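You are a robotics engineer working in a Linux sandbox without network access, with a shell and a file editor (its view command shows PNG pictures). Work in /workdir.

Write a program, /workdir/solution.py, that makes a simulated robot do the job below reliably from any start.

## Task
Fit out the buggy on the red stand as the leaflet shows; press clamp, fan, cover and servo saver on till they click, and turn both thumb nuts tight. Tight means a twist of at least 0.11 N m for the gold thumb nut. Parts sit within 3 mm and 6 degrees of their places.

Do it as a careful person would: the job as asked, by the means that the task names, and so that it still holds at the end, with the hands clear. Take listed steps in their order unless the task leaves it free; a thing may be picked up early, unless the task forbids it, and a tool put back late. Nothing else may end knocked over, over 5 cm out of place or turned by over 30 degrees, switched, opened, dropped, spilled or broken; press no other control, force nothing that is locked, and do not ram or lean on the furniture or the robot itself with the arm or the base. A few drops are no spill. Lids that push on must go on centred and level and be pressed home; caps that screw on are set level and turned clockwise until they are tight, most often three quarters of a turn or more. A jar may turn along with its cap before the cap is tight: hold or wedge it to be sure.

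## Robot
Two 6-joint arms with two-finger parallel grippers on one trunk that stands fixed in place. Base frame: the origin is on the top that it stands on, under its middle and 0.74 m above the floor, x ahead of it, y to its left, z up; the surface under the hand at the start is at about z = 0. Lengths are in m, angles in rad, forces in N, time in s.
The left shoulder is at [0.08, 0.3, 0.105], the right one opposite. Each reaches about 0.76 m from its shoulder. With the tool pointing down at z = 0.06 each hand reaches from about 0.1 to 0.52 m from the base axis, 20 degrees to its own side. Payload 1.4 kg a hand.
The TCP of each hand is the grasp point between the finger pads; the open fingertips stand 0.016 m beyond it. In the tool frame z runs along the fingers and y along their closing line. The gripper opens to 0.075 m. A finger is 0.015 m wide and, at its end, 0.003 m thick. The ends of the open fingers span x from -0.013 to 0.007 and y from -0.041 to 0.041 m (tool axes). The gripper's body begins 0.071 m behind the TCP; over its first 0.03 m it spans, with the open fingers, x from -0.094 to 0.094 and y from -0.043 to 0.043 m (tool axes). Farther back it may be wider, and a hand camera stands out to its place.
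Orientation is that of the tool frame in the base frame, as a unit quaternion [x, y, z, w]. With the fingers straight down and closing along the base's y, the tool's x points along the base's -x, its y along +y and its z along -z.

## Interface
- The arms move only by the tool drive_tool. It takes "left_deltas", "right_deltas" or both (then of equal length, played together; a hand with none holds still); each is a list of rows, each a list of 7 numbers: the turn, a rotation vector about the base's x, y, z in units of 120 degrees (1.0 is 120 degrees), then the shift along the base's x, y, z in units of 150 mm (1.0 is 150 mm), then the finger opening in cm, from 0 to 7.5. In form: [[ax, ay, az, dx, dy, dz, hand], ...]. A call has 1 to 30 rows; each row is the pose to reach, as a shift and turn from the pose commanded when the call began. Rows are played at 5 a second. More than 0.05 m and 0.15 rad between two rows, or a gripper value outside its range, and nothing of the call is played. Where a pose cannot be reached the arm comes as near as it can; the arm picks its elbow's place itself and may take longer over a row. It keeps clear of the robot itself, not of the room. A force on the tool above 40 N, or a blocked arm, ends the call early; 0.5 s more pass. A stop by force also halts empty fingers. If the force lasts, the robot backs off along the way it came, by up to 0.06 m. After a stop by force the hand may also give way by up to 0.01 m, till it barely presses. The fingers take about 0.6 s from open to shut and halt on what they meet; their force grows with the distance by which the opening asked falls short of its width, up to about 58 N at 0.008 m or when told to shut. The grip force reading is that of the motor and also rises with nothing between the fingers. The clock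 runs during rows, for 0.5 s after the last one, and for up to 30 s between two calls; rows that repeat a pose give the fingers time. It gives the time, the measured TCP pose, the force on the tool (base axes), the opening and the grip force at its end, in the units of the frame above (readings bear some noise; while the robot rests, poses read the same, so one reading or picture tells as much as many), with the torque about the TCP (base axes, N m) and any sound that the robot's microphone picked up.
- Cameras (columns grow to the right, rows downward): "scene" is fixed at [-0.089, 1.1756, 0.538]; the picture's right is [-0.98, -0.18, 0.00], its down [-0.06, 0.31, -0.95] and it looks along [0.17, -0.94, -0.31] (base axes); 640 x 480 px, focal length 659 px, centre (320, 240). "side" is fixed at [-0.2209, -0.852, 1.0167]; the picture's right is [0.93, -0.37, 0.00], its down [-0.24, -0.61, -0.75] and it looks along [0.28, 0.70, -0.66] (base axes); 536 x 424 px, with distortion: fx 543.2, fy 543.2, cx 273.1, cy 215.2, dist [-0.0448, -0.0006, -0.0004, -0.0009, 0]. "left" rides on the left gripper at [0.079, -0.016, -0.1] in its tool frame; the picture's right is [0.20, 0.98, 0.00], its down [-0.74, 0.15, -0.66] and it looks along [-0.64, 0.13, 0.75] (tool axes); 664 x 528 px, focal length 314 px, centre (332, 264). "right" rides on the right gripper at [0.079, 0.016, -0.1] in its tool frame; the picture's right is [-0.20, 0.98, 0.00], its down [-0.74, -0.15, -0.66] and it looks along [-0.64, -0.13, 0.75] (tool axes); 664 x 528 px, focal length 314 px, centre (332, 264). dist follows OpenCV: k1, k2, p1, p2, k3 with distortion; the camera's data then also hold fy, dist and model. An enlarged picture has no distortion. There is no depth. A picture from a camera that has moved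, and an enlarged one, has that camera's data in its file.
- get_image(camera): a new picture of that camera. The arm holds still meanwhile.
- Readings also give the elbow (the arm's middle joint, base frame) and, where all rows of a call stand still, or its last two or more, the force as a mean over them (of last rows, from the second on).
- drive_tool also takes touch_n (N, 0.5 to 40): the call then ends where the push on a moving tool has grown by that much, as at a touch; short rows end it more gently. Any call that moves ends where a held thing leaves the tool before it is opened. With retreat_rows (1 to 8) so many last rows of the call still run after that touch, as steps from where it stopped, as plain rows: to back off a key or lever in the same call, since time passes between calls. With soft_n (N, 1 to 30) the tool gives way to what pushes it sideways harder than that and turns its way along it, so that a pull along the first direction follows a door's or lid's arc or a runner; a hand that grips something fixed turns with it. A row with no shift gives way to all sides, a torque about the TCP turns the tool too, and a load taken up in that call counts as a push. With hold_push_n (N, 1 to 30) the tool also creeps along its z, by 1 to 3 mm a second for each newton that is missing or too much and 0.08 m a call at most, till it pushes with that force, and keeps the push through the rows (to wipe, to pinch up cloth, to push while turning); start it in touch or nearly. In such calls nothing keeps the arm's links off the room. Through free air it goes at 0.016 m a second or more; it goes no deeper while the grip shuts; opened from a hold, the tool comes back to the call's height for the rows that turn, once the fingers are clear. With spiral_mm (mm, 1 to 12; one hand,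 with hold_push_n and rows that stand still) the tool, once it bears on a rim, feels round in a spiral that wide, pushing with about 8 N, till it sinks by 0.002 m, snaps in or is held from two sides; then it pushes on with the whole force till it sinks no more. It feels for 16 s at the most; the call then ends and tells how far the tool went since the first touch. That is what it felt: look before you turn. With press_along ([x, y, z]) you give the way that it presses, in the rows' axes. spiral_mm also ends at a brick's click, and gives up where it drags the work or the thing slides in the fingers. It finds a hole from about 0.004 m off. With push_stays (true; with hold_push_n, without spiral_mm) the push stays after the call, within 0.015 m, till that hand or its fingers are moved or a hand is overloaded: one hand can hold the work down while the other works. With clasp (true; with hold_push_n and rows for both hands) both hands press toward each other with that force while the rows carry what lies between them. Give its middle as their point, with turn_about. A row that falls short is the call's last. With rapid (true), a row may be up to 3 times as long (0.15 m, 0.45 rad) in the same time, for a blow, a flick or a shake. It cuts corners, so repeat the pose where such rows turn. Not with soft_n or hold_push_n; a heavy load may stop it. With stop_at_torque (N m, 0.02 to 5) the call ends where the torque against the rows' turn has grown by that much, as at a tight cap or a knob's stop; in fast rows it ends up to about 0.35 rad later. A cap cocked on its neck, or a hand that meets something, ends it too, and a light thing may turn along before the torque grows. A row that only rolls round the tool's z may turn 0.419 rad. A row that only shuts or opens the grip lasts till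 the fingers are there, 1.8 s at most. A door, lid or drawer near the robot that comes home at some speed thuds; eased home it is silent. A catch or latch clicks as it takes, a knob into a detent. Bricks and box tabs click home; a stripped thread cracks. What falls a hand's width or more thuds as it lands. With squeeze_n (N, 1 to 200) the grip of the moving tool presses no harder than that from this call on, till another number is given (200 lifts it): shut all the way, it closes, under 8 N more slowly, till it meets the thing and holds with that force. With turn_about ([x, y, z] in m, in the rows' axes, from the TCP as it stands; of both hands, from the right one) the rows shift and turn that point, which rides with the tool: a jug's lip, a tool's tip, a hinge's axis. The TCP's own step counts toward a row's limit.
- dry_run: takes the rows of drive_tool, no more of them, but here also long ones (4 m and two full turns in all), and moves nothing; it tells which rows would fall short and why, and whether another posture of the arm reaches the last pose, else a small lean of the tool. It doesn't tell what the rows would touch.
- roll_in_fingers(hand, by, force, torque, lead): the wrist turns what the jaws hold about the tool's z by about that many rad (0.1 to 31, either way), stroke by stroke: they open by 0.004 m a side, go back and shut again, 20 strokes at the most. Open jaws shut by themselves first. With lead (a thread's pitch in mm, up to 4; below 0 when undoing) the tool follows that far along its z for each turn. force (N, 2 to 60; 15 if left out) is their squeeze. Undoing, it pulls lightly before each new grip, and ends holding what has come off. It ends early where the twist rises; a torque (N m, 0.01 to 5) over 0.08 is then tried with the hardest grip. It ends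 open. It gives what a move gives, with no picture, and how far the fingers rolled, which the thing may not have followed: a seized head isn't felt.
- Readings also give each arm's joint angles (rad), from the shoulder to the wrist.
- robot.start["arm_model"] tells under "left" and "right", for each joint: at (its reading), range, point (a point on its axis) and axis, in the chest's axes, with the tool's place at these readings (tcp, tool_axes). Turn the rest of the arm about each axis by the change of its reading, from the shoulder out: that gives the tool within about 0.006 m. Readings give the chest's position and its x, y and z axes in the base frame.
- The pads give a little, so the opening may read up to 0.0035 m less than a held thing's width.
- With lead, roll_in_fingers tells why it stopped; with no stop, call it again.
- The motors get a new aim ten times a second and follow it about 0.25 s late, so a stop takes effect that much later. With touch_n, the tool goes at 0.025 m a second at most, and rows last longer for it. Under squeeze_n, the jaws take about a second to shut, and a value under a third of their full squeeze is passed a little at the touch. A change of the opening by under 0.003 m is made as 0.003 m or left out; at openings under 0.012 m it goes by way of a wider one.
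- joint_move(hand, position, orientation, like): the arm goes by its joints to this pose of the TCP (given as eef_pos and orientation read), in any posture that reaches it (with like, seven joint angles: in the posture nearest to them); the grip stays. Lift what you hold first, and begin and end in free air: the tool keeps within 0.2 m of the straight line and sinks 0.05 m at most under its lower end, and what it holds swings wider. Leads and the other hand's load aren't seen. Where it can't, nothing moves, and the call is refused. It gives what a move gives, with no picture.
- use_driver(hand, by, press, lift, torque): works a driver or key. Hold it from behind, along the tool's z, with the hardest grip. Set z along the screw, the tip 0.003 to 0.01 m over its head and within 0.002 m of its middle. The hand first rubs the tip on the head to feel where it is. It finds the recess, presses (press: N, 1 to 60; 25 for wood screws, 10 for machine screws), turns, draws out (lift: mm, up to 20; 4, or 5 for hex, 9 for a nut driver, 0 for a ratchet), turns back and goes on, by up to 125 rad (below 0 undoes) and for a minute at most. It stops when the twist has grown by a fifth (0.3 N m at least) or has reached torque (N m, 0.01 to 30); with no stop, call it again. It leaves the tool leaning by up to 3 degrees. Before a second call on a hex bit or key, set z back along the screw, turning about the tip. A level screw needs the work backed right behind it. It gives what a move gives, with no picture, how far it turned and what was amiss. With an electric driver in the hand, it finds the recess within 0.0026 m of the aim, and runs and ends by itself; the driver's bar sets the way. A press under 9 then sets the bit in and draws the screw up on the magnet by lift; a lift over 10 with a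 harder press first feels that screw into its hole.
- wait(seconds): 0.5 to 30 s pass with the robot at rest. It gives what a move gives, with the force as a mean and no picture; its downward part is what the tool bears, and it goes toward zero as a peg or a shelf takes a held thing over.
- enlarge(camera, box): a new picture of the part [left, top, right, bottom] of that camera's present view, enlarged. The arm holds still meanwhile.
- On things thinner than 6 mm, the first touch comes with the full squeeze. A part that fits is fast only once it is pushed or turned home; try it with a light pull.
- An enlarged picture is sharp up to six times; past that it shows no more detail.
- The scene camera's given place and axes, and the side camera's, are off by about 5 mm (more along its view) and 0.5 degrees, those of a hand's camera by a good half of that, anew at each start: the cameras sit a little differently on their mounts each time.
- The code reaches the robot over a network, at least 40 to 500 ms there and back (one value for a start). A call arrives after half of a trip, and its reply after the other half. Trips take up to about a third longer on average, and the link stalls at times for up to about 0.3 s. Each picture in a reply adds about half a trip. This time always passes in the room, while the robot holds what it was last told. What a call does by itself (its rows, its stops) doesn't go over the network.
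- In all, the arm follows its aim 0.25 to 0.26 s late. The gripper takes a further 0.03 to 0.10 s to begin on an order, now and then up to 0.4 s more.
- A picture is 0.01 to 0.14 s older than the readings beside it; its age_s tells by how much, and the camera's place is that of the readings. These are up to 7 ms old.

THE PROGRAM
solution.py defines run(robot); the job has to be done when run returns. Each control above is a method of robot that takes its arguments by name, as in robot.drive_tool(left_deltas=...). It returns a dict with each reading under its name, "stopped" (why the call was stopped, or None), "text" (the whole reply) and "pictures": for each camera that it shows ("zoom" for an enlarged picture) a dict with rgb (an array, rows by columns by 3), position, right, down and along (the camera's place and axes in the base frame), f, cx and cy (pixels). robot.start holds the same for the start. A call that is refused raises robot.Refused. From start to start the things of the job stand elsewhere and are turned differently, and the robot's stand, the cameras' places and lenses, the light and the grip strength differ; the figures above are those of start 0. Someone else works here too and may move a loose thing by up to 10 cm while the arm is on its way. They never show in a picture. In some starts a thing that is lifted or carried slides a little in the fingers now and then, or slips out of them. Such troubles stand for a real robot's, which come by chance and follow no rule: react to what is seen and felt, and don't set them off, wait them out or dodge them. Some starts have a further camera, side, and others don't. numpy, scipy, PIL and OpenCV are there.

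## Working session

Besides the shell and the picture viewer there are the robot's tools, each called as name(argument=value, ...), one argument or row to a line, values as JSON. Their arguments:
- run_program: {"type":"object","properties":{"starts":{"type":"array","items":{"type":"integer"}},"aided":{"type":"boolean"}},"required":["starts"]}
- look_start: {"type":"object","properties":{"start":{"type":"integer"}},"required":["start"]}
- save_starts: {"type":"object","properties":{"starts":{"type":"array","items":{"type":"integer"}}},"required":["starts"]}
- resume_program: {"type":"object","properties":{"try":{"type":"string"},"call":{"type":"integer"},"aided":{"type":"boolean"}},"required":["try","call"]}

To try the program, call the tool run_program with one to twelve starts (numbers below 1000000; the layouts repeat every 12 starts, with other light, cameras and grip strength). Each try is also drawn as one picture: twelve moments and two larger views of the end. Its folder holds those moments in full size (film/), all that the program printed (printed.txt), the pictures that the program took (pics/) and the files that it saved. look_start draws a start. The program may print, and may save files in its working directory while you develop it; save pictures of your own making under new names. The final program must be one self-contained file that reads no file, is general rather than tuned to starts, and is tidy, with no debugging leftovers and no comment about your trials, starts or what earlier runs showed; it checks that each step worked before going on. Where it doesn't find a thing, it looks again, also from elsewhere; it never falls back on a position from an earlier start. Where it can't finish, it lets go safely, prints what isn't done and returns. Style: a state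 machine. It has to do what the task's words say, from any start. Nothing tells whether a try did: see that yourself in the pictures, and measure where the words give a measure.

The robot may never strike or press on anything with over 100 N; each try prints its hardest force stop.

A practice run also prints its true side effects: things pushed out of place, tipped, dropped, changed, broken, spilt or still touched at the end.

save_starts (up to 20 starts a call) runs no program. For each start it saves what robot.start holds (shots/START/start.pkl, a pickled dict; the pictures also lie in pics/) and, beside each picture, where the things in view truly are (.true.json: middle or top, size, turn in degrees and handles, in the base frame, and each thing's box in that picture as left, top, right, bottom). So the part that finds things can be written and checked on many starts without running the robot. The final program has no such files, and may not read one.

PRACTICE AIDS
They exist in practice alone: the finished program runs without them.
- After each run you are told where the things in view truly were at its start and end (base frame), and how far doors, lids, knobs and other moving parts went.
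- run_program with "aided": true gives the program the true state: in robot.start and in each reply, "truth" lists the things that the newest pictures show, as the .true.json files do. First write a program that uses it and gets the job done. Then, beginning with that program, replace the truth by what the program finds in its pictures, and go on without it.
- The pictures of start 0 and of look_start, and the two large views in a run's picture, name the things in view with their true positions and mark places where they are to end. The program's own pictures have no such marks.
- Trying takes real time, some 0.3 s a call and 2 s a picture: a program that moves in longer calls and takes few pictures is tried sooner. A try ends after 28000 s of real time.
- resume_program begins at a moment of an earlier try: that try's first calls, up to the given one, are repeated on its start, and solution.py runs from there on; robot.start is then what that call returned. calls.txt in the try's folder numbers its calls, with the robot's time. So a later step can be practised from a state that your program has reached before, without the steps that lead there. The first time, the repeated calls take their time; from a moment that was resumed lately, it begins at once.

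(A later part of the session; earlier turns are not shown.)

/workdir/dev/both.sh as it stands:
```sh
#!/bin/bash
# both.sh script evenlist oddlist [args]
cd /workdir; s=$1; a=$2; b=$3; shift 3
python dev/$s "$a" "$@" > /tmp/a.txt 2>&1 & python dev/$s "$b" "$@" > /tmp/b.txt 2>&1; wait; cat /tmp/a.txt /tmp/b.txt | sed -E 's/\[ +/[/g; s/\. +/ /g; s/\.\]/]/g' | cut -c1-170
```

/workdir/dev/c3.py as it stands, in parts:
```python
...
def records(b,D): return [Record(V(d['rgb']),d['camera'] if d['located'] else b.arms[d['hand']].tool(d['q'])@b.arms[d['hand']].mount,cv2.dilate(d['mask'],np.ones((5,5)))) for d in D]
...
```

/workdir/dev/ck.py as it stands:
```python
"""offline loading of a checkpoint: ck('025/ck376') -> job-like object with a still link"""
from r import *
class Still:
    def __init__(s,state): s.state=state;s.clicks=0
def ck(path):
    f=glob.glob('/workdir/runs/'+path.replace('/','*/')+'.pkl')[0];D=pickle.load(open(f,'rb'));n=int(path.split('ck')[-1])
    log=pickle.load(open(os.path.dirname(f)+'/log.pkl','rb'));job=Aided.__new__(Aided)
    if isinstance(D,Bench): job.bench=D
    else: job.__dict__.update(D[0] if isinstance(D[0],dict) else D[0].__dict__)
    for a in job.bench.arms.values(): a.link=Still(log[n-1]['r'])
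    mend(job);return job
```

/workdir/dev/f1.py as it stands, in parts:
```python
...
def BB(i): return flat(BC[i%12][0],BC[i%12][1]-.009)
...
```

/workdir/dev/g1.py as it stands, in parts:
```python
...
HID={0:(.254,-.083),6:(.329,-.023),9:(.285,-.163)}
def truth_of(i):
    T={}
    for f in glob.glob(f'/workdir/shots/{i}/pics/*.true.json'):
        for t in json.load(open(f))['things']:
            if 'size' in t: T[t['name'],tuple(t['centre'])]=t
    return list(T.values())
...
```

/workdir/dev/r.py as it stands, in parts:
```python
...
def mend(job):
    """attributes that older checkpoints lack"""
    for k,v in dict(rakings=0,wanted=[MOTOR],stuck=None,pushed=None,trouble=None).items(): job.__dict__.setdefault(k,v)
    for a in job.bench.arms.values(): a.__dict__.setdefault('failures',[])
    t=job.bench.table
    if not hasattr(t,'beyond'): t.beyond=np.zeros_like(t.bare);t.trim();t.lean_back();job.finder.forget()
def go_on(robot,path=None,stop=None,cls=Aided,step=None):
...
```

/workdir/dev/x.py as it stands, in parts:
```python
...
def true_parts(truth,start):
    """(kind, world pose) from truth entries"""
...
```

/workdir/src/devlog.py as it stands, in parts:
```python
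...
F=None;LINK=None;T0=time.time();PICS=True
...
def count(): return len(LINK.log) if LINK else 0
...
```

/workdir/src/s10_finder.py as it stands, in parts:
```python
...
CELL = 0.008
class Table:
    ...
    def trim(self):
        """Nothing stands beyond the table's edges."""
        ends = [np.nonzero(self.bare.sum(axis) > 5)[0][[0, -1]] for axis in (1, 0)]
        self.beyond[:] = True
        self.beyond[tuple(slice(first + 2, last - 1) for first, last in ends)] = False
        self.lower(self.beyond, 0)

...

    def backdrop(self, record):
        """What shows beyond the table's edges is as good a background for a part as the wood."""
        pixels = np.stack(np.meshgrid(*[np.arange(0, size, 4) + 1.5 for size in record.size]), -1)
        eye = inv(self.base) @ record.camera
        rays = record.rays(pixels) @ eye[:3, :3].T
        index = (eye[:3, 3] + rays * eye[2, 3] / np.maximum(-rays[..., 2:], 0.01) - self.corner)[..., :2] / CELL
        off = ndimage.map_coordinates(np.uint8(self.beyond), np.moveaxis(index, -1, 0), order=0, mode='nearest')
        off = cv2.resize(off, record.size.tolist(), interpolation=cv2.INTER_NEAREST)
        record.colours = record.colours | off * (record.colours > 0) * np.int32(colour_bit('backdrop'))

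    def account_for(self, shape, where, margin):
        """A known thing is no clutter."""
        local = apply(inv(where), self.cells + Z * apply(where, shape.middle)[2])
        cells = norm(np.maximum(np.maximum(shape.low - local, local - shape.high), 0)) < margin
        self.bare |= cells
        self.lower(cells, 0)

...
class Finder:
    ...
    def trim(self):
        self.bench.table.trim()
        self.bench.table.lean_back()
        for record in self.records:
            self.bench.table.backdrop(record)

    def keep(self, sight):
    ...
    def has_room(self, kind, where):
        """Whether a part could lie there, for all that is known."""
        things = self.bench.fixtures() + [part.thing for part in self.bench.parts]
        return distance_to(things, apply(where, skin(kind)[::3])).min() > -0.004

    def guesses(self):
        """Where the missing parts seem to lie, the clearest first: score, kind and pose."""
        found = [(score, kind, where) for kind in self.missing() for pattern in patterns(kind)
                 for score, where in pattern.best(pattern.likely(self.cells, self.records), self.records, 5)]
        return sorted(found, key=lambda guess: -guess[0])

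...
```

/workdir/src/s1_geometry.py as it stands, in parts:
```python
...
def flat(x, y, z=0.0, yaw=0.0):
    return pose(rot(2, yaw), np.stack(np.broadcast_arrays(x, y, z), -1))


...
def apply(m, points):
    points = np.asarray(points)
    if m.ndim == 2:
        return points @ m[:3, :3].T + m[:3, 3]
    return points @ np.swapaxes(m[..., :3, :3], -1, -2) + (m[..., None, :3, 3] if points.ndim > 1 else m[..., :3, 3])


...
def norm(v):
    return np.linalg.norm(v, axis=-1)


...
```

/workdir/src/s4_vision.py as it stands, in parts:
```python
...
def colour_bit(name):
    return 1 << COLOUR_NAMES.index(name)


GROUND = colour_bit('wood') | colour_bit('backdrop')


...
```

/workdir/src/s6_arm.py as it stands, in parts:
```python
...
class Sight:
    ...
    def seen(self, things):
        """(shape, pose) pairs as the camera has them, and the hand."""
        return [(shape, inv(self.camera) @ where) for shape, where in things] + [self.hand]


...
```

```bash
cd /workdir && sed -n 1,75p src/s4_vision.py; sed -n '/^class Record/,$p' src/s4_vision.py
```

```text
from s2_shapes import *  # DEV

# ----------------------------------------------------------------------------------------------------------------------
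# Pictures, and the fitting of shapes to the edges in them
# ----------------------------------------------------------------------------------------------------------------------
def features(rgb):
    """Log brightness and two hue values that change little with shade."""
    rgb = np.asarray(rgb, np.float32)
    level = rgb.mean(-1) + 16
    r, g, b = rgb[..., 0], rgb[..., 1], rgb[..., 2]
    return np.stack([np.log(level), (r - g) / level, ((r + g) / 2 - b) / level], -1)


COLOUR_FEATURES = features(list(COLOURS.values()))


class Lens:
    def __init__(self, f, centre, size):
        self.f, self.centre, self.size = float(f), np.float32(centre) - 0.5, np.array(size)

    def project(self, points):
        return points[..., :2] / np.maximum(points[..., 2:], 0.002) * self.f + self.centre

    def rays(self, pixels):
        return unit(np.concatenate([(pixels - self.centre) / self.f, np.ones_like(pixels[..., :1])], -1))

    def inside(self, pixels, margin=0):
        return np.all((pixels >= margin) & (pixels <= self.size - 1 - margin), -1)

    def pick(self, image, pixels, outside=0):
        pixels = np.int32(pixels + 0.5)
        column, row = np.clip(pixels[..., 0], 0, self.size[0] - 1), np.clip(pixels[..., 1], 0, self.size[1] - 1)
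        return np.where((column == pixels[..., 0]) & (row == pixels[..., 1]), image[row, column], outside)

    def cover(self, things, spheres=()):
        """The pixels that (shape, pose) pairs and spheres take up, all given in the camera's frame."""
        mask = np.zeros(self.size[::-1], np.uint8)
        for shape, where in things:
            seen = apply(where, shape.corners)
            pixels, ends = np.int32(np.rint(self.project(seen))), np.cumsum([0] + [len(solid) for solid in shape.solids])
            for first, last in zip(ends, ends[1:]):
                if seen[first:last, 2].max() > 0.02:
                    cv2.fillConvexPoly(mask, cv2.convexHull(pixels[first:last]), 1)
        for sphere in spheres:
            if sphere[2] > max(sphere[3], 0.4 * norm(sphere[:3])):
                radius = self.f * sphere[3] * norm(sphere[:3]) / sphere[2] ** 2
                cv2.circle(mask, np.int32(self.project(sphere[:3])).tolist(), int(radius), 1, -1)
        return mask


class View(Lens):
    """One picture, freed of distortion."""

    def __init__(self, picture):
        rgb = np.asarray(picture['rgb'], np.uint8)
        super().__init__(picture['f'], (picture['cx'], picture['cy']), rgb.shape[1::-1])
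        if picture.get('dist') is not None:
            given, plain = [np.array([[self.f, 0, self.centre[0]], [0, fy, self.centre[1]], [0, 0, 1]])
                            for fy in (picture.get('fy', self.f), self.f)]
            rgb = cv2.undistort(rgb, given, np.array(picture['dist'], float), None, plain)
        self.rgb = cv2.GaussianBlur(np.float32(rgb), (0, 0), 0.8)

    def sample(self, pixels):
        grid = np.float32(pixels).reshape(len(pixels), -1, 2)
        values = cv2.remap(self.rgb, grid, None, cv2.INTER_LINEAR, borderMode=cv2.BORDER_REPLICATE)
        return values.reshape(pixels.shape[:-1] + (3,))


TONES = {  # spans of warmth (as a share of the wood's), of tint (away from green) and of log brightness over the wood's
    'wood': ((0.75, 1.25), (-0.06, 0.06), (-0.3, 0.25)), 'plate': ((-1, 0.4), (-0.1, 0.08), (-0.5, 9)),
    'black': ((-0.7, 1.5), (-0.1, 0.15), (-9, -0.25)), 'white': ((-0.4, 0.45), (-0.07, 0.07), (0.15, 9)),
    'silver': ((-0.4, 0.7), (-0.07, 0.07), (-0.2, 9)), 'clear': ((-0.1, 0.68), (-0.05, 0.05), (-0.05, 0.5)),
    'gold': ((1.35, 99), (-0.3, -0.03), (-9, 9)), 'orange': ((2.2, 99), (-0.03, 0.42), (-9, 9)),
    'groove': ((2.2, 99), (-0.03, 0.6), (-9, 9)), 'red': ((1.5, 99), (0.35, 9), (-9, 9)),
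    'band': ((1.5, 99), (0.25, 0.7), (-9, 9)), 'label': ((0.6, 99), (0.08, 0.65), (-0.5, 9)),
class Record(Lens):
    """A picture reduced to the colours that each pixel may have, one bit for each, and none where the view is screened.

    Tones are taken against the wood nearby, which shares their light, shade and glare.
    """

    def __init__(self, view, camera, screened):
        super().__init__(view.f, view.centre + 0.5, view.size)
        self.camera = camera
        tones = np.log(view.rgb + 12) @ np.float32([[1, 0, -1], [0.66, -1, 0.34], [1 / 3] * 3]).T

        def like_wood(warmth, leeway, tint):
            return (np.abs(tones[..., 0] - warmth) < leeway) & (np.abs(tones[..., 1]) < tint) & (tones[..., 2] > 3.7) & (screened == 0)

        plain = tones[like_wood(WOOD_WARMTH, 0.16, 0.06) & (tones[..., 2] < 5.1)]
        if len(plain) > 2000:
            tones[..., :2] -= np.median(plain[::7, :2], 0) - (WOOD_WARMTH, 0)
        wood = like_wood(np.interp(tones[..., 2], (4.9, 5.25, 5.45, 5.55), (0.46, 0.4, 0.28, 0.2)), 0.13, 0.05)
        sums = cv2.resize(np.dstack([tones * wood[..., None], np.float32(wood)]), None, fx=0.25, fy=0.25, interpolation=cv2.INTER_AREA)
        sums = sum(share * cv2.GaussianBlur(sums, (0, 0), width * view.f) for width, share in ((0.0065, 1), (0.02, 0.05)))
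        sums += np.float32([WOOD_WARMTH, 0, 4.7, 1]) * 1e-4
        nearby = cv2.resize(sums[..., :3] / sums[..., 3:], wood.shape[::-1])
        tones = np.dstack([tones[..., 0] / nearby[..., 0], tones[..., 1], tones[..., 2] - nearby[..., 2]])
        self.colours = np.zeros(wood.shape, np.int32)
        for name, spans in TONES.items():
            self.colours[(cv2.inRange(tones, *np.array(spans, float).T) > 0) & (screened == 0)] |= colour_bit(name)

    def at(self, pixels):
        return self.pick(self.colours, pixels)

    def detail(self, points):
        """How much this picture counts at points of the world."""
        return np.minimum(self.f / 1500 / norm(points - self.camera[:3, 3]), 1.5) ** 2

    def shows(self, points):
        return self.detail(points) @ (self.at(self.project(apply(inv(self.camera), points))) > 0)


class Pattern:
    """Coloured points on a shape as it rests on the table. Pictures should show these colours, and wood round them."""

    def __init__(self, shape, rest, turns=1):
        points, normals, colours = shape.surface(np.clip(shape.radius / 7, 3 * MM, 12 * MM))
        self.rest = shifted(rest, -apply(rest, shape.middle) * (1, 1, 0))
        points, normals, corners = apply(self.rest, points), normals @ rest[:3, :3].T, apply(self.rest, shape.corners)
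        chances = (normals[:, 2] + 0.5).clip(0) * (colours != COLOUR_NAMES.index('any')) / np.bincount(colours)[colours] ** 0.7
        shown = np.random.default_rng(0).choice(len(points), min(300, np.count_nonzero(chances)), False, chances / chances.sum())
        self.points, self.normals, self.bits = np.float32(points[shown]), np.float32(normals[shown]), 1 << colours[shown]
        self.hull = np.float32(corners[np.unique((corners @ ball('any', 1, 0)[1].T).argmax(0))])
        self.middle, self.reach = apply(self.rest, shape.middle), norm(corners - corners.mean(0)).max()
        self.yaws = np.arange(24 // turns if rest[2, 2] > 0.9 else 24) * 15 * DEG

    def scores(self, places, records, count=None):
        """How well pictures show the shape at some places (x, y, yaw), from 0 to 1."""
        poses, middles = flat(places[:, 0], places[:, 1], 0, places[:, 2]), places * (1, 1, 0) + self.middle
        tally = Tally(len(places))
        shown = np.array([record.detail(middles) * record.inside(record.project(apply(inv(record.camera), middles)), -0.2 * record.f)
                          for record in records])
        for record, detail in zip(records, shown):
            near = np.nonzero(detail > 0.12 * shown.max(0))[0]
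            local = np.float32(inv(record.camera) @ poses[near])
            eyes = np.float32(inv(local)[:, :3, 3] - self.middle)
            corners = record.project(apply(local, self.hull))
            outmost = np.take_along_axis(corners, (corners @ COMPASS.T).argmax(1)[..., None], 1)
            ring = (outmost + np.roll(outmost, 1, 1)) / 2 + (COMPASS + np.roll(COMPASS, 1, 0)) * (0.0025 * record.f / norm(eyes))[:, None, None]
            tally.add(near, detail[near], record.at(record.project(apply(local, self.points[:count]))),
                      self.bits[:count], np.maximum(unit(eyes) @ self.normals[:count].T, 0), record.at(ring))
        return tally.scores()

    def likely(self, points, records):
        """Those points of the table where a patch of the shape's size and colours shows the most clearly."""
        tally, bits = Tally(len(points)), np.bitwise_or.reduce(self.bits)
        for record in records:
            seen = apply(inv(record.camera), points + 0.7 * self.middle)
            pixels = record.project(seen)[:, None]
            ring = pixels + COMPASS[::2] * (self.reach * record.f / norm(seen))[:, None, None]
            tally.add(slice(None), record.detail(points), record.at(pixels), bits, np.ones((1, 1)), record.at(ring))
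        scores = tally.scores()
        return points[np.argsort(-scores)[:min(200, np.count_nonzero(scores > 0.15))]]

    def best(self, points, records, count):
        """The best few spots for the shape near some points of the table, each in several turns: scores and poses."""
        places = np.column_stack([np.repeat(points[:, :2], len(self.yaws), 0), np.tile(self.yaws, len(points))])
        scores = np.concatenate([self.scores(some, records, 70) for some in np.array_split(places, len(places) // 4000 + 1)])
        random, found, step = np.random.default_rng(0), [], 0.003 + self.reach / 20
        for _ in range(count):
            if scores.max(initial=0) < 0.05:
                break
            near = norm(places[:, :2] - places[scores.argmax(), :2]) < 0.6 * self.reach
            sectors = np.rint(wrap(places[:, 2] - places[scores.argmax(), 2]) / (60 * DEG)) % 6
            tried = places[[np.argmax((scores + 1) * near * (sectors == sector)) for sector in np.unique(sectors)]]
            scores[near] = 0
            points = self.points[:20] + tried[0] * (1, 1, 0)
            telling = sorted(records, key=lambda record: -record.shows(points))[:8]
            for spread in np.array([1, 0.8, 0.6, 0.4, 0.3, 0.2])[:, None] * (step, step, 0.13):
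                tried = tried[:, None] + random.normal(size=(30, 3)) * spread * np.linspace(0, 1.3, 30)[:, None]
                rated = self.scores(tried.reshape(-1, 3), telling).reshape(len(tried), -1)
                tried = tried[np.arange(len(tried)), rated.argmax(1)]
            found += zip(rated.max(1), flat(tried[:, 0], tried[:, 1], 0, tried[:, 2]) @ self.rest)
        return found


class Tally:
    """Sums up, over pictures, how much of a shape has the right colours and how much round it is wood."""

    def __init__(self, count):
        self.shown, self.right = np.zeros((2, 2, count))

    def add(self, which, detail, colours, wanted, weights, ring):
        weights = weights / weights.sum(1, keepdims=True)
        self.shown[:, which] += detail * [(weights * (colours > 0)).sum(1), (ring > 0).mean(1)]
        self.right[:, which] += detail * [(weights * (colours & wanted > 0)).sum(1), (ring & GROUND > 0).mean(1)]

    def scores(self):
        return (self.right / (self.shown + [[0.08], [0.03]])).prod(0)


class Outline:
    """Points on the visible edges of a shape, with the change of colour that is expected across each."""

    def __init__(self, view, shape, where, others=(), count=500):
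        self.view = view
        ends = shape.corners[shape.edges]
        facing = np.einsum('ijk,ik->ij', shape.normals, inv(where)[:3, 3] - ends[:, 0]) > 0
        seen = apply(where, ends)
        used = (facing[:, 0] != facing[:, 1]) | (facing.all(1) & shape.sharp)
        corners = view.project(seen)
        used &= (seen[..., 2].max(1) > 0.02) & (corners.max(1) > 0).all(1) & (corners.min(1) < view.size).all(1)
        used = np.nonzero(used)[0]
        length = norm(seen[used, 1] - seen[used, 0]) * view.f / np.maximum(seen[used, :, 2].mean(1), 0.05)
        total = np.r_[0, np.cumsum(length)]
        spacing = max(2.5, min(total[-1] / (2.5 * count), 9.0))
        marks = np.arange(spacing / 2, total[-1], spacing)
        k = np.searchsorted(total, marks, 'right') - 1
        edge, t = used[k], ((marks - total[k]) / length[k])[:, None]
        points = seen[edge, 0] * (1 - t) + seen[edge, 1] * t
        pixels = view.project(points)
        keep = (points[:, 2] > 0.02) & view.inside(pixels, 4)
        edge, t, points, pixels = edge[keep], t[keep], points[keep], pixels[keep]
        along = unit(view.project(points + 1e-4 * unit(seen[edge, 1] - seen[edge, 0])) - pixels)
        across = along[:, ::-1] * (-1, 1)
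        rays = view.rays(np.vstack([pixels + s * across for s in (-0.3, 0.3, -2.5, 2.5)]))
        hits = cast([(shape, where), *others], rays)
        distance, colour, normal, thing = [h.reshape((4, len(pixels)) + h.shape[1:]) for h in hits]
        depth = norm(points)
        keep = (distance[:2].max(0) > depth - 0.0008) & (thing[:2] == 0).any(0) & ((thing[:2] == 0) | (distance[:2] > depth - 0.0012)).all(0)
        keep &= (colour != COLOUR_NAMES.index('any')).all(0) & (colour[0] == colour[2]) & (colour[1] == colour[3])
        self.contrast = COLOUR_FEATURES[colour[1]] - COLOUR_FEATURES[colour[0]]
        self.plain = colour[0] == colour[1]
        keep &= ~self.plain | ((normal[0] * normal[1]).sum(1) < 0.8) & (colour[0] != COLOUR_NAMES.index('black'))
        self.contrast, self.plain, self.colours = self.contrast[keep], self.plain[keep], colour[:2, keep].T
        self.edge, self.t = edge[keep], t[keep]
        self.points, self.pixels, self.across = apply(inv(where), points[keep]), pixels[keep], across[keep]
        self.spacing = spacing

    def candidates(self, reach, step):
        """The strength and the exact offset of each edge that the picture shows across each point, within reach steps."""
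        offsets = np.arange(-reach - 3, reach + 4)[:, None, None] * step
        along = self.across[:, ::-1] * (1, -1)
        grid = np.swapaxes(self.pixels + offsets * self.across, 0, 1)
        rgb = sum(self.view.sample(grid + s * step * along[:, None]) for s in (-1.2, 0, 1.2)) / 3
        profile = features(rgb)
        change = profile[:, 3:-1] - profile[:, 1:-3]
        expected = self.contrast * (0.6, 1.5, 1.5)
        signed = np.einsum('ijk,ik->ij', change * (1, 1.5, 1.5), unit(expected))
        value = np.where(self.plain[:, None], 0.5 * np.abs(change[..., 0]), np.maximum(signed, 0))
        value /= value + np.where(self.plain, 0.1, np.clip(0.12 * norm(expected), 0.04, 0.15))[:, None]
        here = value[:, 1:-1]
        strength = here * ((here >= value[:, :-2]) & (here > value[:, 2:]) & (here > 0.25))
        slope = rgb[:, 2:] - rgb[:, :-2]
        near = np.einsum('ijck,ijc->ijk', np.lib.stride_tricks.sliding_window_view(slope, 5, 1), slope[:, 2:-2])
        top = near[..., 1:4].argmax(-1)[..., None]
        before, peak, after = np.moveaxis(np.take_along_axis(near, top + np.arange(3), -1), -1, 0)
        fine = np.clip(0.5 * (before - after) / np.minimum(before - 2 * peak + after, -1e-6), -0.6, 0.6)
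        return strength, (np.arange(-reach, reach + 1) + top[..., 0] - 1 + fine) * step

    def slopes(self, where):
        """How each point moves across its edge (px) with a small step of the shape in its own frame."""
        seen = apply(where, self.points)
        push = np.c_[self.across, -(self.across * seen[:, :2]).sum(1) / seen[:, 2]] * self.view.f / seen[:, 2:]
        push = push @ where[:3, :3]
        return np.c_[push, np.cross(self.points, push)]

    def offsets(self, where):
        return ((self.view.project(apply(where, self.points)) - self.pixels) * self.across).sum(1)


class Fit:
    """The pose of a shape in a camera that best explains the edges in some pictures, given a guess and its spread."""

    def __init__(self, views, shape, guess, spread, others=(), reaches=(10, 5, 3), start=None, count=500):
        prior = np.diag(1 / np.square(spread)) if np.ndim(spread) == 1 else np.linalg.inv(spread)
        self.where = guess if start is None else start
        self.information, self.score, self.points, self.matches = np.zeros((6, 6)), 0.0, 0, []
        finest = max(v.f for v in views)
        for reach in reaches:
            found = []
            for view in views:
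                outline = Outline(view, shape, self.where, others, count)
                if len(outline.points):
                    span = max(3.0, reach * view.f / finest)
                    step = max(1.0, span / 14)
                    found.append((outline, span, *outline.candidates(int(span / step) + 1, step)))
            if not found:
                self.score = 0.0
                return
            for narrow in (0.6, 0.4, 0.25, 0.2):
                self.refine(found, narrow, guess, prior)

    def refine(self, found, narrow, guess, prior):
        information, pull, self.matches, good, total = np.zeros((6, 6)), np.zeros(6), [], 0.0, 0.0
        for outline, span, strength, offset in found:
            width = max(0.8, narrow * span)
            miss = offset - outline.offsets(self.where)[:, None]
            value = strength ** 2 * np.exp(-0.5 * (miss / width) ** 2)
            best = value.argmax(1)[:, None]
            weight, miss = np.take_along_axis(value, best, 1)[:, 0], np.take_along_axis(miss, best, 1)[:, 0]
            slopes = outline.slopes(self.where)
            share = weight * min(1.0, outline.spacing / 12) / (1.2 * width) ** 2
            information += slopes.T @ (slopes * share[:, None])
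            pull += slopes.T @ (share * miss)
            counts = np.where(outline.plain, 0.2, 1.0) * outline.spacing / outline.view.f
            good += (counts * np.minimum(1, weight / 0.25)).sum()
            total += counts.sum()
            self.matches.append((outline, miss, weight))
        step = np.linalg.solve(information + prior, pull - prior @ step_of(inv(guess) @ self.where))
        self.where = self.where @ nudge(step)
        self.information, self.score = information, good / total
        self.points = sum(len(outline.points) for outline, *_ in found)


def best_shift(view, shape, where, others=(), reach=40):
    """Turns a camera's guess of a shape's pose by the shift of its outline that meets the most edges."""
    outline = Outline(view, shape, where, others, 300)
    use = ~outline.plain
    if use.sum() < 12:
        return where, 0.0
    step = max(1.0, reach / 24)
    n = int(reach / step)
    shifts = np.stack(np.meshgrid(*[np.arange(-n, n + 1) * step] * 2), -1).reshape(-1, 2)
    smooth = cv2.GaussianBlur(features(view.rgb), (0, 0), 0.7 * step)
    slope = np.dstack([cv2.Sobel(smooth, cv2.CV_32F, 1, 0), cv2.Sobel(smooth, cv2.CV_32F, 0, 1)]) * step / 4
    at = np.rint(outline.pixels[use, None] + shifts).astype(int)
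    inside = view.inside(at)
    at = np.clip(at, 0, view.size - 1)
    expected = unit(outline.contrast[use] * (0.6, 1.5, 1.5)) * (1, 1.5, 1.5)
    pattern = np.float32(np.hstack([expected * outline.across[use, :1], expected * outline.across[use, 1:]]))
    value = np.einsum('ijk,ik->ij', slope[at[..., 1], at[..., 0]], pattern)
    score = (value / (np.abs(value) + 0.12) * inside).mean(0)
    middle = outline.pixels[use].mean(0)
    a, b = view.rays(np.array([middle, middle + shifts[score.argmax()]]))
    return pose(turn(np.cross(a, b))) @ where, score.max()
```

```bash
cd /workdir && ls runs/036_start*/ck*.pkl | awk -F/ '{print $2,$3}' | sort -k1,1 -k2.3n | awk '!s[$1]++'; for s in 46 47 44 45 39 38; do grep -m1 -n "guess [a-z]* .*\[" runs/036_start$s/out.txt | head -1 >/dev/null; echo $s $(grep -v "buggy guess" runs/036_start$s/out.txt | sed '/ guess /q' | grep -c "explore") $(grep -v "buggy guess" runs/036_start$s/out.txt | grep -m1 " guess "); done; du -sh runs; df -h /workdir | tail -1; grep -E "guess|identified|missing" runs/036_start39/out.txt | tail -12
```

```text
036_start38 ck1020.pkl
036_start39 ck458.pkl
036_start44 ck1139.pkl
036_start45 ck1007.pkl
036_start46 ck1005.pkl
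036_start47 ck1000.pkl
46 15 76 227s guess cover 0.85 [-244.4 395.7]
47 16 89 252s guess servo saver 0.91 [-254.5 389.3]
44 15 69 238s guess servo saver 0.88 [-93.4 438.0]
45 16 76 246s guess servo saver 0.93 [-49.0 423.0]
39 16 78 251s guess servo saver 0.93 [-136.3 389.9]
38 16 78 231s guess cover 0.91 [262.7 388.7]
4.5G	runs
/dev/vda        252G  6.4G   75G   8% /
700 3004s missing ['receiver']
708 3032s guess receiver 0.56 [90.3 184.7]
712 3042s identified 0.84 receiver
712 3042s missing []
713 3045s missing []
714 3047s missing []
715 3049s missing []
716 3052s missing []
717 3054s missing []
718 3055s missing []
719 3056s missing []
720 3058s missing []
```

```bash
cd /workdir && grep -E "MOVE|TROUBLE|missing|rake |Error|File|CHECK" runs/036_start39/out.txt | cut -c1-150 | uniq -f2 | head -40; for s in 46 47 44 45 39 38; do echo $s $(ls runs/036_start$s/ | grep -o "ck[0-9]*" | sed s/ck// | sort -n | head -1); done
```

```text
176 779s missing ['motor', 'fan', 'receiver', 'cover', 'servo saver']
305 1360s missing ['motor', 'fan', 'receiver', 'servo saver']
342 1549s missing ['motor', 'receiver', 'servo saver']
373 1712s missing ['motor', 'receiver']
457 2046s missing ['receiver']
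458 2048s CHECKPOINT choose 0
458 2059s MOVE motor left 2.45 12.0 > 1.43 12.0 [-275.0 65.0 0] 0 tip [20.0 0 13.0] w 36.0
460 2063s TROUBLE the motor is not where it was
465 2074s CHECKPOINT choose 0
495 2191s missing ['motor', 'receiver']
680 2902s missing ['receiver']
681 2903s CHECKPOINT choose 0
681 2906s rake motor [-266.0 352.7 18.0] inf
682 2910s CHECKPOINT choose 0
682 2912s TROUBLE there is no way to take the motor
685 2933s missing ['receiver']
712 3042s missing []
713 3043s CHECKPOINT choose 0
713 3045s TROUBLE there is no way to take the motor
713 3045s missing []
714 3046s CHECKPOINT choose 0
714 3047s TROUBLE there is no way to take the motor
714 3047s missing []
715 3047s CHECKPOINT choose 0
715 3049s TROUBLE there is no way to take the motor
715 3049s missing []
716 3050s CHECKPOINT choose 0
716 3052s TROUBLE there is no way to take the motor
716 3052s missing []
717 3052s CHECKPOINT choose 0
717 3054s TROUBLE there is no way to take the motor
717 3054s missing []
718 3054s CHECKPOINT choose 0
718 3055s TROUBLE there is no way to take the motor
718 3055s missing []
719 3056s CHECKPOINT choose 0
719 3056s TROUBLE there is no way to take the motor
719 3056s missing []
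720 3057s CHECKPOINT choose 0
720 3058s TROUBLE there is no way to take the motor
46 373
47 269
44 310
45 394
39 458
38 297
```

```bash
cd /workdir && python - <<'E'
p='src/s10_finder.py';s=open(p).read()
def rep(a,b):
    global s
    assert s.count(a)==1,a
    s=s.replace(a,b)
a=s.index('    def backdrop(');b=s.index('    def account_for(')
s=s[:a]+'''    def is_off(self, points):
        """Whether points lie beyond the table's edges."""
        index = (apply(inv(self.base), points) - self.corner)[..., :2] / CELL
        return ndimage.map_coordinates(np.uint8(self.beyond), np.moveaxis(index, -1, 0), order=0, mode='nearest') > 0

    def backdrop(self, record):
        """Marks what shows beyond the table's edges, where no wood can be seen round a part."""
        pixels = np.stack(np.meshgrid(*[np.arange(0, size, 4) + 1.5 for size in record.size]), -1)
        rays = record.rays(pixels) @ record.camera[:3, :3].T
        off = self.is_off(record.camera[:3, 3] + rays * record.camera[2, 3] / np.maximum(-rays[..., 2:], 0.01))
        off = cv2.resize(np.uint8(off), record.size.tolist(), interpolation=cv2.INTER_NEAREST)
        record.colours = record.colours | off * (record.colours > 0) * np.int32(colour_bit('backdrop'))

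'''+s[b:]
rep('''        for record in self.records:
            self.bench.table.backdrop(record)
''','''        on_table = ~self.bench.table.is_off(self.cells)
        self.cells, self.looks, self.interest = self.cells[on_table], self.looks[on_table], self.interest[on_table]
        for record in self.records:
            self.bench.table.backdrop(record)
''')
open(p,'w').write(s)
p='src/s4_vision.py';s=open(p).read()
print(s[s.index('GROUND'):s.index('GROUND')+200])
rep("GROUND = colour_bit('wood') | colour_bit('backdrop')\n","")
rep('''        self.right[:, which] += detail * [(weights * (colours & wanted > 0)).sum(1), (ring & GROUND > 0).mean(1)]
''','''        ground = np.maximum(ring & colour_bit('wood') > 0, BACKDROP * (ring & colour_bit('backdrop') > 0))
        self.right[:, which] += detail * [(weights * (colours & wanted > 0)).sum(1), ground.mean(1)]
''')
rep("class Tally:","BACKDROP = 0.5\n\n\nclass Tally:")
open(p,'w').write(s)
open('dev/u3.py','w').write('''"""u3.py 'list of checkpoints' : the guesses from the survey's records, against the truth"""
from ck import *
from g1 import truth_of,HID
import s4_vision
for path in eval(sys.argv[1]):
    job=ck(path);F=job.finder;st=int(path.split('start')[1].split('/')[0]);job.bench.parts=[];F.records=F.records[:25];F.trim()
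    T=true_parts(truth_of(st%12),st)+([(NUT,inv(BB(st))@flat(*HID[st%12]))] if st%12 in HID else [])
    t=time.time();G=F.guesses();t=time.time()-t;seen=[];out=[];hit=set()
    for score,kind,w in G:
        m=apply(w,kind.shape.middle)
        if score<.2 or any(k is kind and norm(m-x)<.015 for k,x in seen) or not F.has_room(kind,w): continue
        seen.append((kind,m));n=[i for i,(k,x) in enumerate(T) if norm((apply(x,k.shape.middle)-m)[:2])<.015+k.shape.radius/4]
        true=[i for i in n if T[i][0] is kind]
        if true and true[0] in hit: continue
        hit|=set(true);out.append(f"{kind.name[:3]+kind.name[-1]}{score*100:.0f}"+('' if true else '~' if n else f'!({m[0]*1000:.0f},{m[1]*1000:.0f})'))
    print(st,f'{t:.0f}s',' '.join(out),'| none:',[k.name for i,(k,x) in enumerate(T) if i not in hit],flush=True)
''')
E
sed -i 's/^    t=job.bench.table$/    t=job.bench.table/; s/t.trim();t.lean_back();job.finder.forget()/t.trim();t.lean_back()/' dev/r.py
time dev/both.sh u3.py "['036_start46/ck373','036_start47/ck269','036_start44/ck310','034_start31/ck218']" "['036_start45/ck394','036_start39/ck458','034_start29/ck298','034_start24/ck165']" >/dev/null; cat /tmp/a.txt /tmp/b.txt
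```

```text
GROUND = colour_bit('wood') | colour_bit('backdrop')


class Record(Lens):
    """A picture reduced to the colours that each pixel may have, one bit for each, and none where the view is screened.

   
46 18s thut81 covr80 clap80 thut79 fann79 recr72 strp71 motr68 serr67 sper59 strp58!(-134,-270) motr50!(-78,338) sper48!(-8,75) strp47!(-23,-269) pack46 sero46 fann45!(-17,83) fann45!(-1,138) motr44~ serr44!(234,-225) strp43!(-161,-274) clap40!(-60,-356) covr40!(-133,350) fann39!(42,89) pack39!(-20,86) clap39!(-78,-338) motr38!(-59,336) clap38!(-98,-344) motr31!(-27,63) pack29!(20,141) pack26!(9,159) pack24!(15,123) recr22~ sero21!(-37,69) pack21!(22,95) pack20~ fann20~ | none: []
47 12s strp83 thut77 thut71 covr70 clap70 sper70 recr70 motr69 fann65!(-190,-264) fann65 serr61 strp52!(99,-254) pack52 serr51!(-291,363) clap50!(-59,-367) fann50!(-13,143) clap50!(-57,-348) sero47 pack47!(-6,110) motr46!(-282,373) motr44!(-137,354) serr44!(-120,298) clap43!(-73,-332) covr43!(-171,355) pack43!(22,118) serr43!(-262,377) covr42!(-153,352) clap42!(-88,-336) motr41!(-172,361) motr40!(-154,364) serr39!(242,207) strp34!(94,-366) strp31!(83,-261) motr31!(-6,109) motr31!(-262,362) sero29~ sero28!(-236,355) pack28!(20,-98) sero26!(-14,114) recr26!(-276,367) sper26~ sero26!(-252,374) strp26!(-62,-432) sero25!(-258,358) recr25!(-260,373) sero25!(-21,133) pack25!(1,-122) sero22~ pack21~ recr21!(-293,367) recr21!(-237,360) | none: []
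44 12s strp82 thut79 fann73 clap73 covr72 sper70 recr68 thut66 motr57 sero56 serr51 strp50!(-190,-224) motr49!(-154,365) covr47!(-167,360) clap45!(-55,-356) pack45 motr44~ strp43!(-79,-259) covr43!(-94,414) covr43!(-115,416) serr42!(261,-190) covr42!(-155,394) clap42!(-89,-354) serr41!(-160,406) fann40~ motr38!(170,351) strp37!(-99,-260) fann36!(169,-359) clap36!(-95,-341) pack34!(29,-81) sper27!(11,-103) sero27~ sper26!(-13,-92) sero25!(-3,-118) pack25!(-14,-82) sper24!(-14,-117) motr23!(5,-108) fann23~ pack22!(-4,-107) recr22~ sero22!(-9,-141) recr21!(-164,413) pack20!(5,-148) | none: []
31 11s covr90 thut85 strp80 fann78 thut77 clap74 motr71 serr70 recr69 covr60!(256,348) covr59!(235,347) motr55~ serr54~ covr54!(212,346) strp51!(-9,-275) motr51!(219,345) pack50 serr50!(259,209) motr48!(250,342) serr48!(243,336) sper46 sero41 motr39!(265,340) recr31~ recr31~ motr31~ recr26!(260,203) clap26!(-51,-373) recr25~ clap24!(-49,-358) clap23!(-87,-381) fann23!(161,-349) strp23!(-61,-434) strp22!(-50,-416) fann20~ | none: []
45 16s strp84 covr79 thut77 clap75 fann71 sper68 serr68 thut64 motr62 motr61~ strp53!(-67,-237) sero53 serr51!(-59,136) motr48!(200,368) strp47!(-180,-208) recr46 serr46!(-50,419) serr46!(-51,434) serr46!(-36,427) pack46 covr45!(-204,417) covr45!(-192,428) motr45~ covr45!(-124,448) motr44!(-146,326) motr42!(216,367) clap40!(-55,-364) strp39!(-161,-213) clap38!(-59,-347) fann35!(268,361) clap35!(113,-130) recr27!(-287,353) recr25~ fann25!(248,351) pack22!(-149,-4) recr21!(238,359) recr21!(249,133) | none: []
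39 15s strp87 thut86 thut81 covr77 fann74 serr68 fann65!(-237,220) recr64 strp63!(-129,-101) motr60 strp59!(-113,-202) clap58 motr51~ serr48!(-199,353) serr47!(-181,354) sero47 clap47!(-60,-363) serr46!(-135,390) sper45 strp44!(-124,-116) pack44 strp43!(-109,-221) serr42!(-203,368) clap42!(-62,-342) motr40!(-2,357) motr39!(-149,349) motr38!(-109,367) covr37!(250,348) motr37!(-136,360) clap36!(-88,-327) covr35!(272,362) motr35!(-92,347) clap35!(-79,-354) motr32!(-24,355) clap30!(-90,-341) clap30!(-94,-359) sper27!(-242,306) pack26!(23,-139) sero25!(-228,230) sper24!(-241,189) sero22!(-218,250) sero21!(-219,299) recr21!(231,270) recr21!(-199,348) pack20!(42,-130) | none: []
29 12s thut84 strp84 covr83 fann73 clap72 serr69 motr63 recr61 strp58!(48,-294) sper58 strp56!(63,-293) covr55!(251,351) strp55!(-40,-298) covr52!(235,349) serr49!(244,349) serr47!(284,337) serr47!(263,345) motr45!(259,338) strp45!(-55,-298) motr45!(222,345) clap43!(84,-229) fann42!(164,-357) motr41!(270,325) sero41 motr38!(224,330) motr37!(195,339) motr37!(236,348) fann35!(161,-430) pack34!(174,-393) pack30!(209,-383) pack30 pack29!(191,-374) sper28!(-196,201) motr28!(1,-127) pack26!(211,-357) motr25!(-10,-102) pack25!(-17,-80) strp23!(86,-278) strp23!(-45,-435) recr23~ recr23!(252,341) pack22!(85,-97) strp22!(-111,-428) recr21!(206,-173) strp20!(-71,-307) | none: ['thumb nut']
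24 11s covr85 clap85 strp80 serr76 fann75 thut75 sper74 motr59 thut56 strp52!(-25,-233) sero51 motr51~ strp50!(-143,-225) clap47!(-60,-357) motr44!(-18,346) motr44!(235,184) clap44!(-64,-341) serr42!(232,196) fann42!(-26,128) pack40 motr36!(-165,332) recr34 motr33!(-149,333) pack29~ pack25!(7,106) sero25!(49,85) recr24!(233,201) pack24!(32,146) sper23~ recr23~ sero23~ strp21!(-8,-234) pack21~ sper20!(-17,115) | none: []
real	1m1.468s
user	1m57.717s
sys	0m1.137s
```

```bash
cd /workdir && python - <<'E'
import glob,re,collections,numpy as np
R=collections.defaultdict(list)
for f in glob.glob('runs/03[46]_start*/out.txt'):
    cands=[];g=None
    for l in open(f):
        w=l.split()
        if len(w)>3 and w[2]=='guess': g=re.findall(r'\[(.*)\]',l)[0].split()
        if len(w)>3 and w[2]=='cand' and len(w)>7: cands.append((w[3],float(w[4]),float(w[5]),int(w[6]),w[7]))
        if len(w)>3 and w[2]=='identified':
            if cands and g:
                c=max(cands,key=lambda c:np.sqrt(c[1])*c[2]*min(1,c[3]/60));edge=float(g[1])>320 or abs(float(g[0]))>300
                R[c[0],c[4] if c[4]!='FALSE' else 'FALSE'+('edge' if edge else '')].append((float(w[3]),c[1],c[2]))
            cands=[]
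for k in sorted(R):
    v=sorted(R[k]);print(k,len(v),' '.join('%.2f(%.2f,%.2f)'%x for x in (v[:5] if k[1]=='TRUE' else v[::-1][:4])))
E
```

```text
('clamp', 'FALSE') 3 0.20(0.48,0.29) 0.18(0.32,0.32) 0.07(0.25,0.13)
('clamp', 'TRUE') 14 0.46(0.67,0.57) 0.72(0.56,0.96) 0.76(0.71,0.90) 0.77(0.75,0.89) 0.78(0.73,0.91)
('clamp', 'TURNED') 7 0.41(0.61,0.53) 0.29(0.70,0.35) 0.29(0.64,0.36) 0.28(0.76,0.32)
('cover', 'FALSEedge') 91 0.37(0.93,0.39) 0.34(0.95,0.35) 0.32(0.95,0.33) 0.32(0.94,0.33)
('cover', 'TRUE') 12 0.62(0.46,0.92) 0.67(0.56,0.90) 0.69(0.58,0.91) 0.73(0.70,0.88) 0.76(0.72,0.89)
('fan', 'FALSE') 6 0.17(0.57,0.22) 0.12(0.72,0.14) 0.09(0.66,0.11) 0.09(0.41,0.33)
('fan', 'FALSEedge') 145 0.29(0.85,0.32) 0.29(0.84,0.32) 0.29(0.83,0.31) 0.29(0.83,0.31)
('fan', 'TRUE') 10 0.50(0.78,0.56) 0.51(0.74,0.59) 0.51(0.81,0.57) 0.54(0.76,0.62) 0.56(0.81,0.62)
('motor', 'FALSE') 3 0.30(0.80,0.34) 0.05(0.87,0.05) 0.01(0.35,0.02)
('motor', 'FALSEedge') 1481 0.46(0.75,0.53) 0.43(0.87,0.46) 0.41(0.84,0.45) 0.35(0.86,0.37)
('motor', 'TRUE') 9 0.42(0.67,0.51) 0.45(0.72,0.54) 0.51(0.77,0.58) 0.52(0.70,0.63) 0.52(0.71,0.61)
('pack', 'FALSE') 44 0.30(0.58,0.39) 0.29(0.47,0.42) 0.28(0.57,0.37) 0.28(0.34,0.48)
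('pack', 'FALSEedge') 11 0.18(0.48,0.25) 0.14(0.56,0.18) 0.10(0.46,0.15) 0.07(0.40,0.11)
('pack', 'TRUE') 15 0.19(0.39,0.30) 0.23(0.42,0.35) 0.25(0.41,0.39) 0.46(0.48,0.66) 0.48(0.60,0.62)
('pack', 'TURNED') 4 0.20(0.30,0.36) 0.12(0.35,0.20) 0.11(0.31,0.20) 0.08(0.23,0.18)
('receiver', 'FALSE') 1 0.02(0.20,0.04)
('receiver', 'FALSEedge') 69 0.17(0.58,0.22) 0.12(0.60,0.15) 0.11(0.57,0.14) 0.11(0.55,0.15)
('receiver', 'TRUE') 15 0.70(0.63,0.88) 0.72(0.56,0.97) 0.73(0.69,0.88) 0.80(0.69,0.96) 0.80(0.77,0.91)
('servo', 'FALSE') 6 0.15(0.26,0.30) 0.14(0.22,0.29) 0.13(0.24,0.27) 0.12(0.25,0.23)
('servo', 'TRUE') 13 0.53(0.36,0.88) 0.55(0.47,0.81) 0.57(0.38,0.92) 0.58(0.40,0.91) 0.59(0.45,0.88)
('servo_saver', 'FALSEedge') 61 0.29(0.95,0.30) 0.29(0.94,0.29) 0.28(0.95,0.29) 0.28(0.95,0.28)
('servo_saver', 'TRUE') 12 0.70(0.64,0.88) 0.77(0.69,0.92) 0.78(0.71,0.92) 0.79(0.68,0.96) 0.79(0.74,0.92)
('speed_controller', 'TRUE') 15 0.64(0.60,0.83) 0.65(0.71,0.76) 0.67(0.64,0.84) 0.68(0.64,0.85) 0.68(0.68,0.83)
('strap', 'FALSE') 1 0.74(0.77,0.84)
('strap', 'TRUE') 17 0.76(0.83,0.84) 0.88(0.85,0.96) 0.90(0.85,0.98) 0.90(0.90,0.95) 0.91(0.88,0.98)
('thumb_nut', 'TRUE') 31 0.46(0.22,0.97) 0.66(0.59,0.86) 0.67(0.48,0.97) 0.75(0.58,0.99) 0.77(0.80,0.86)
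```

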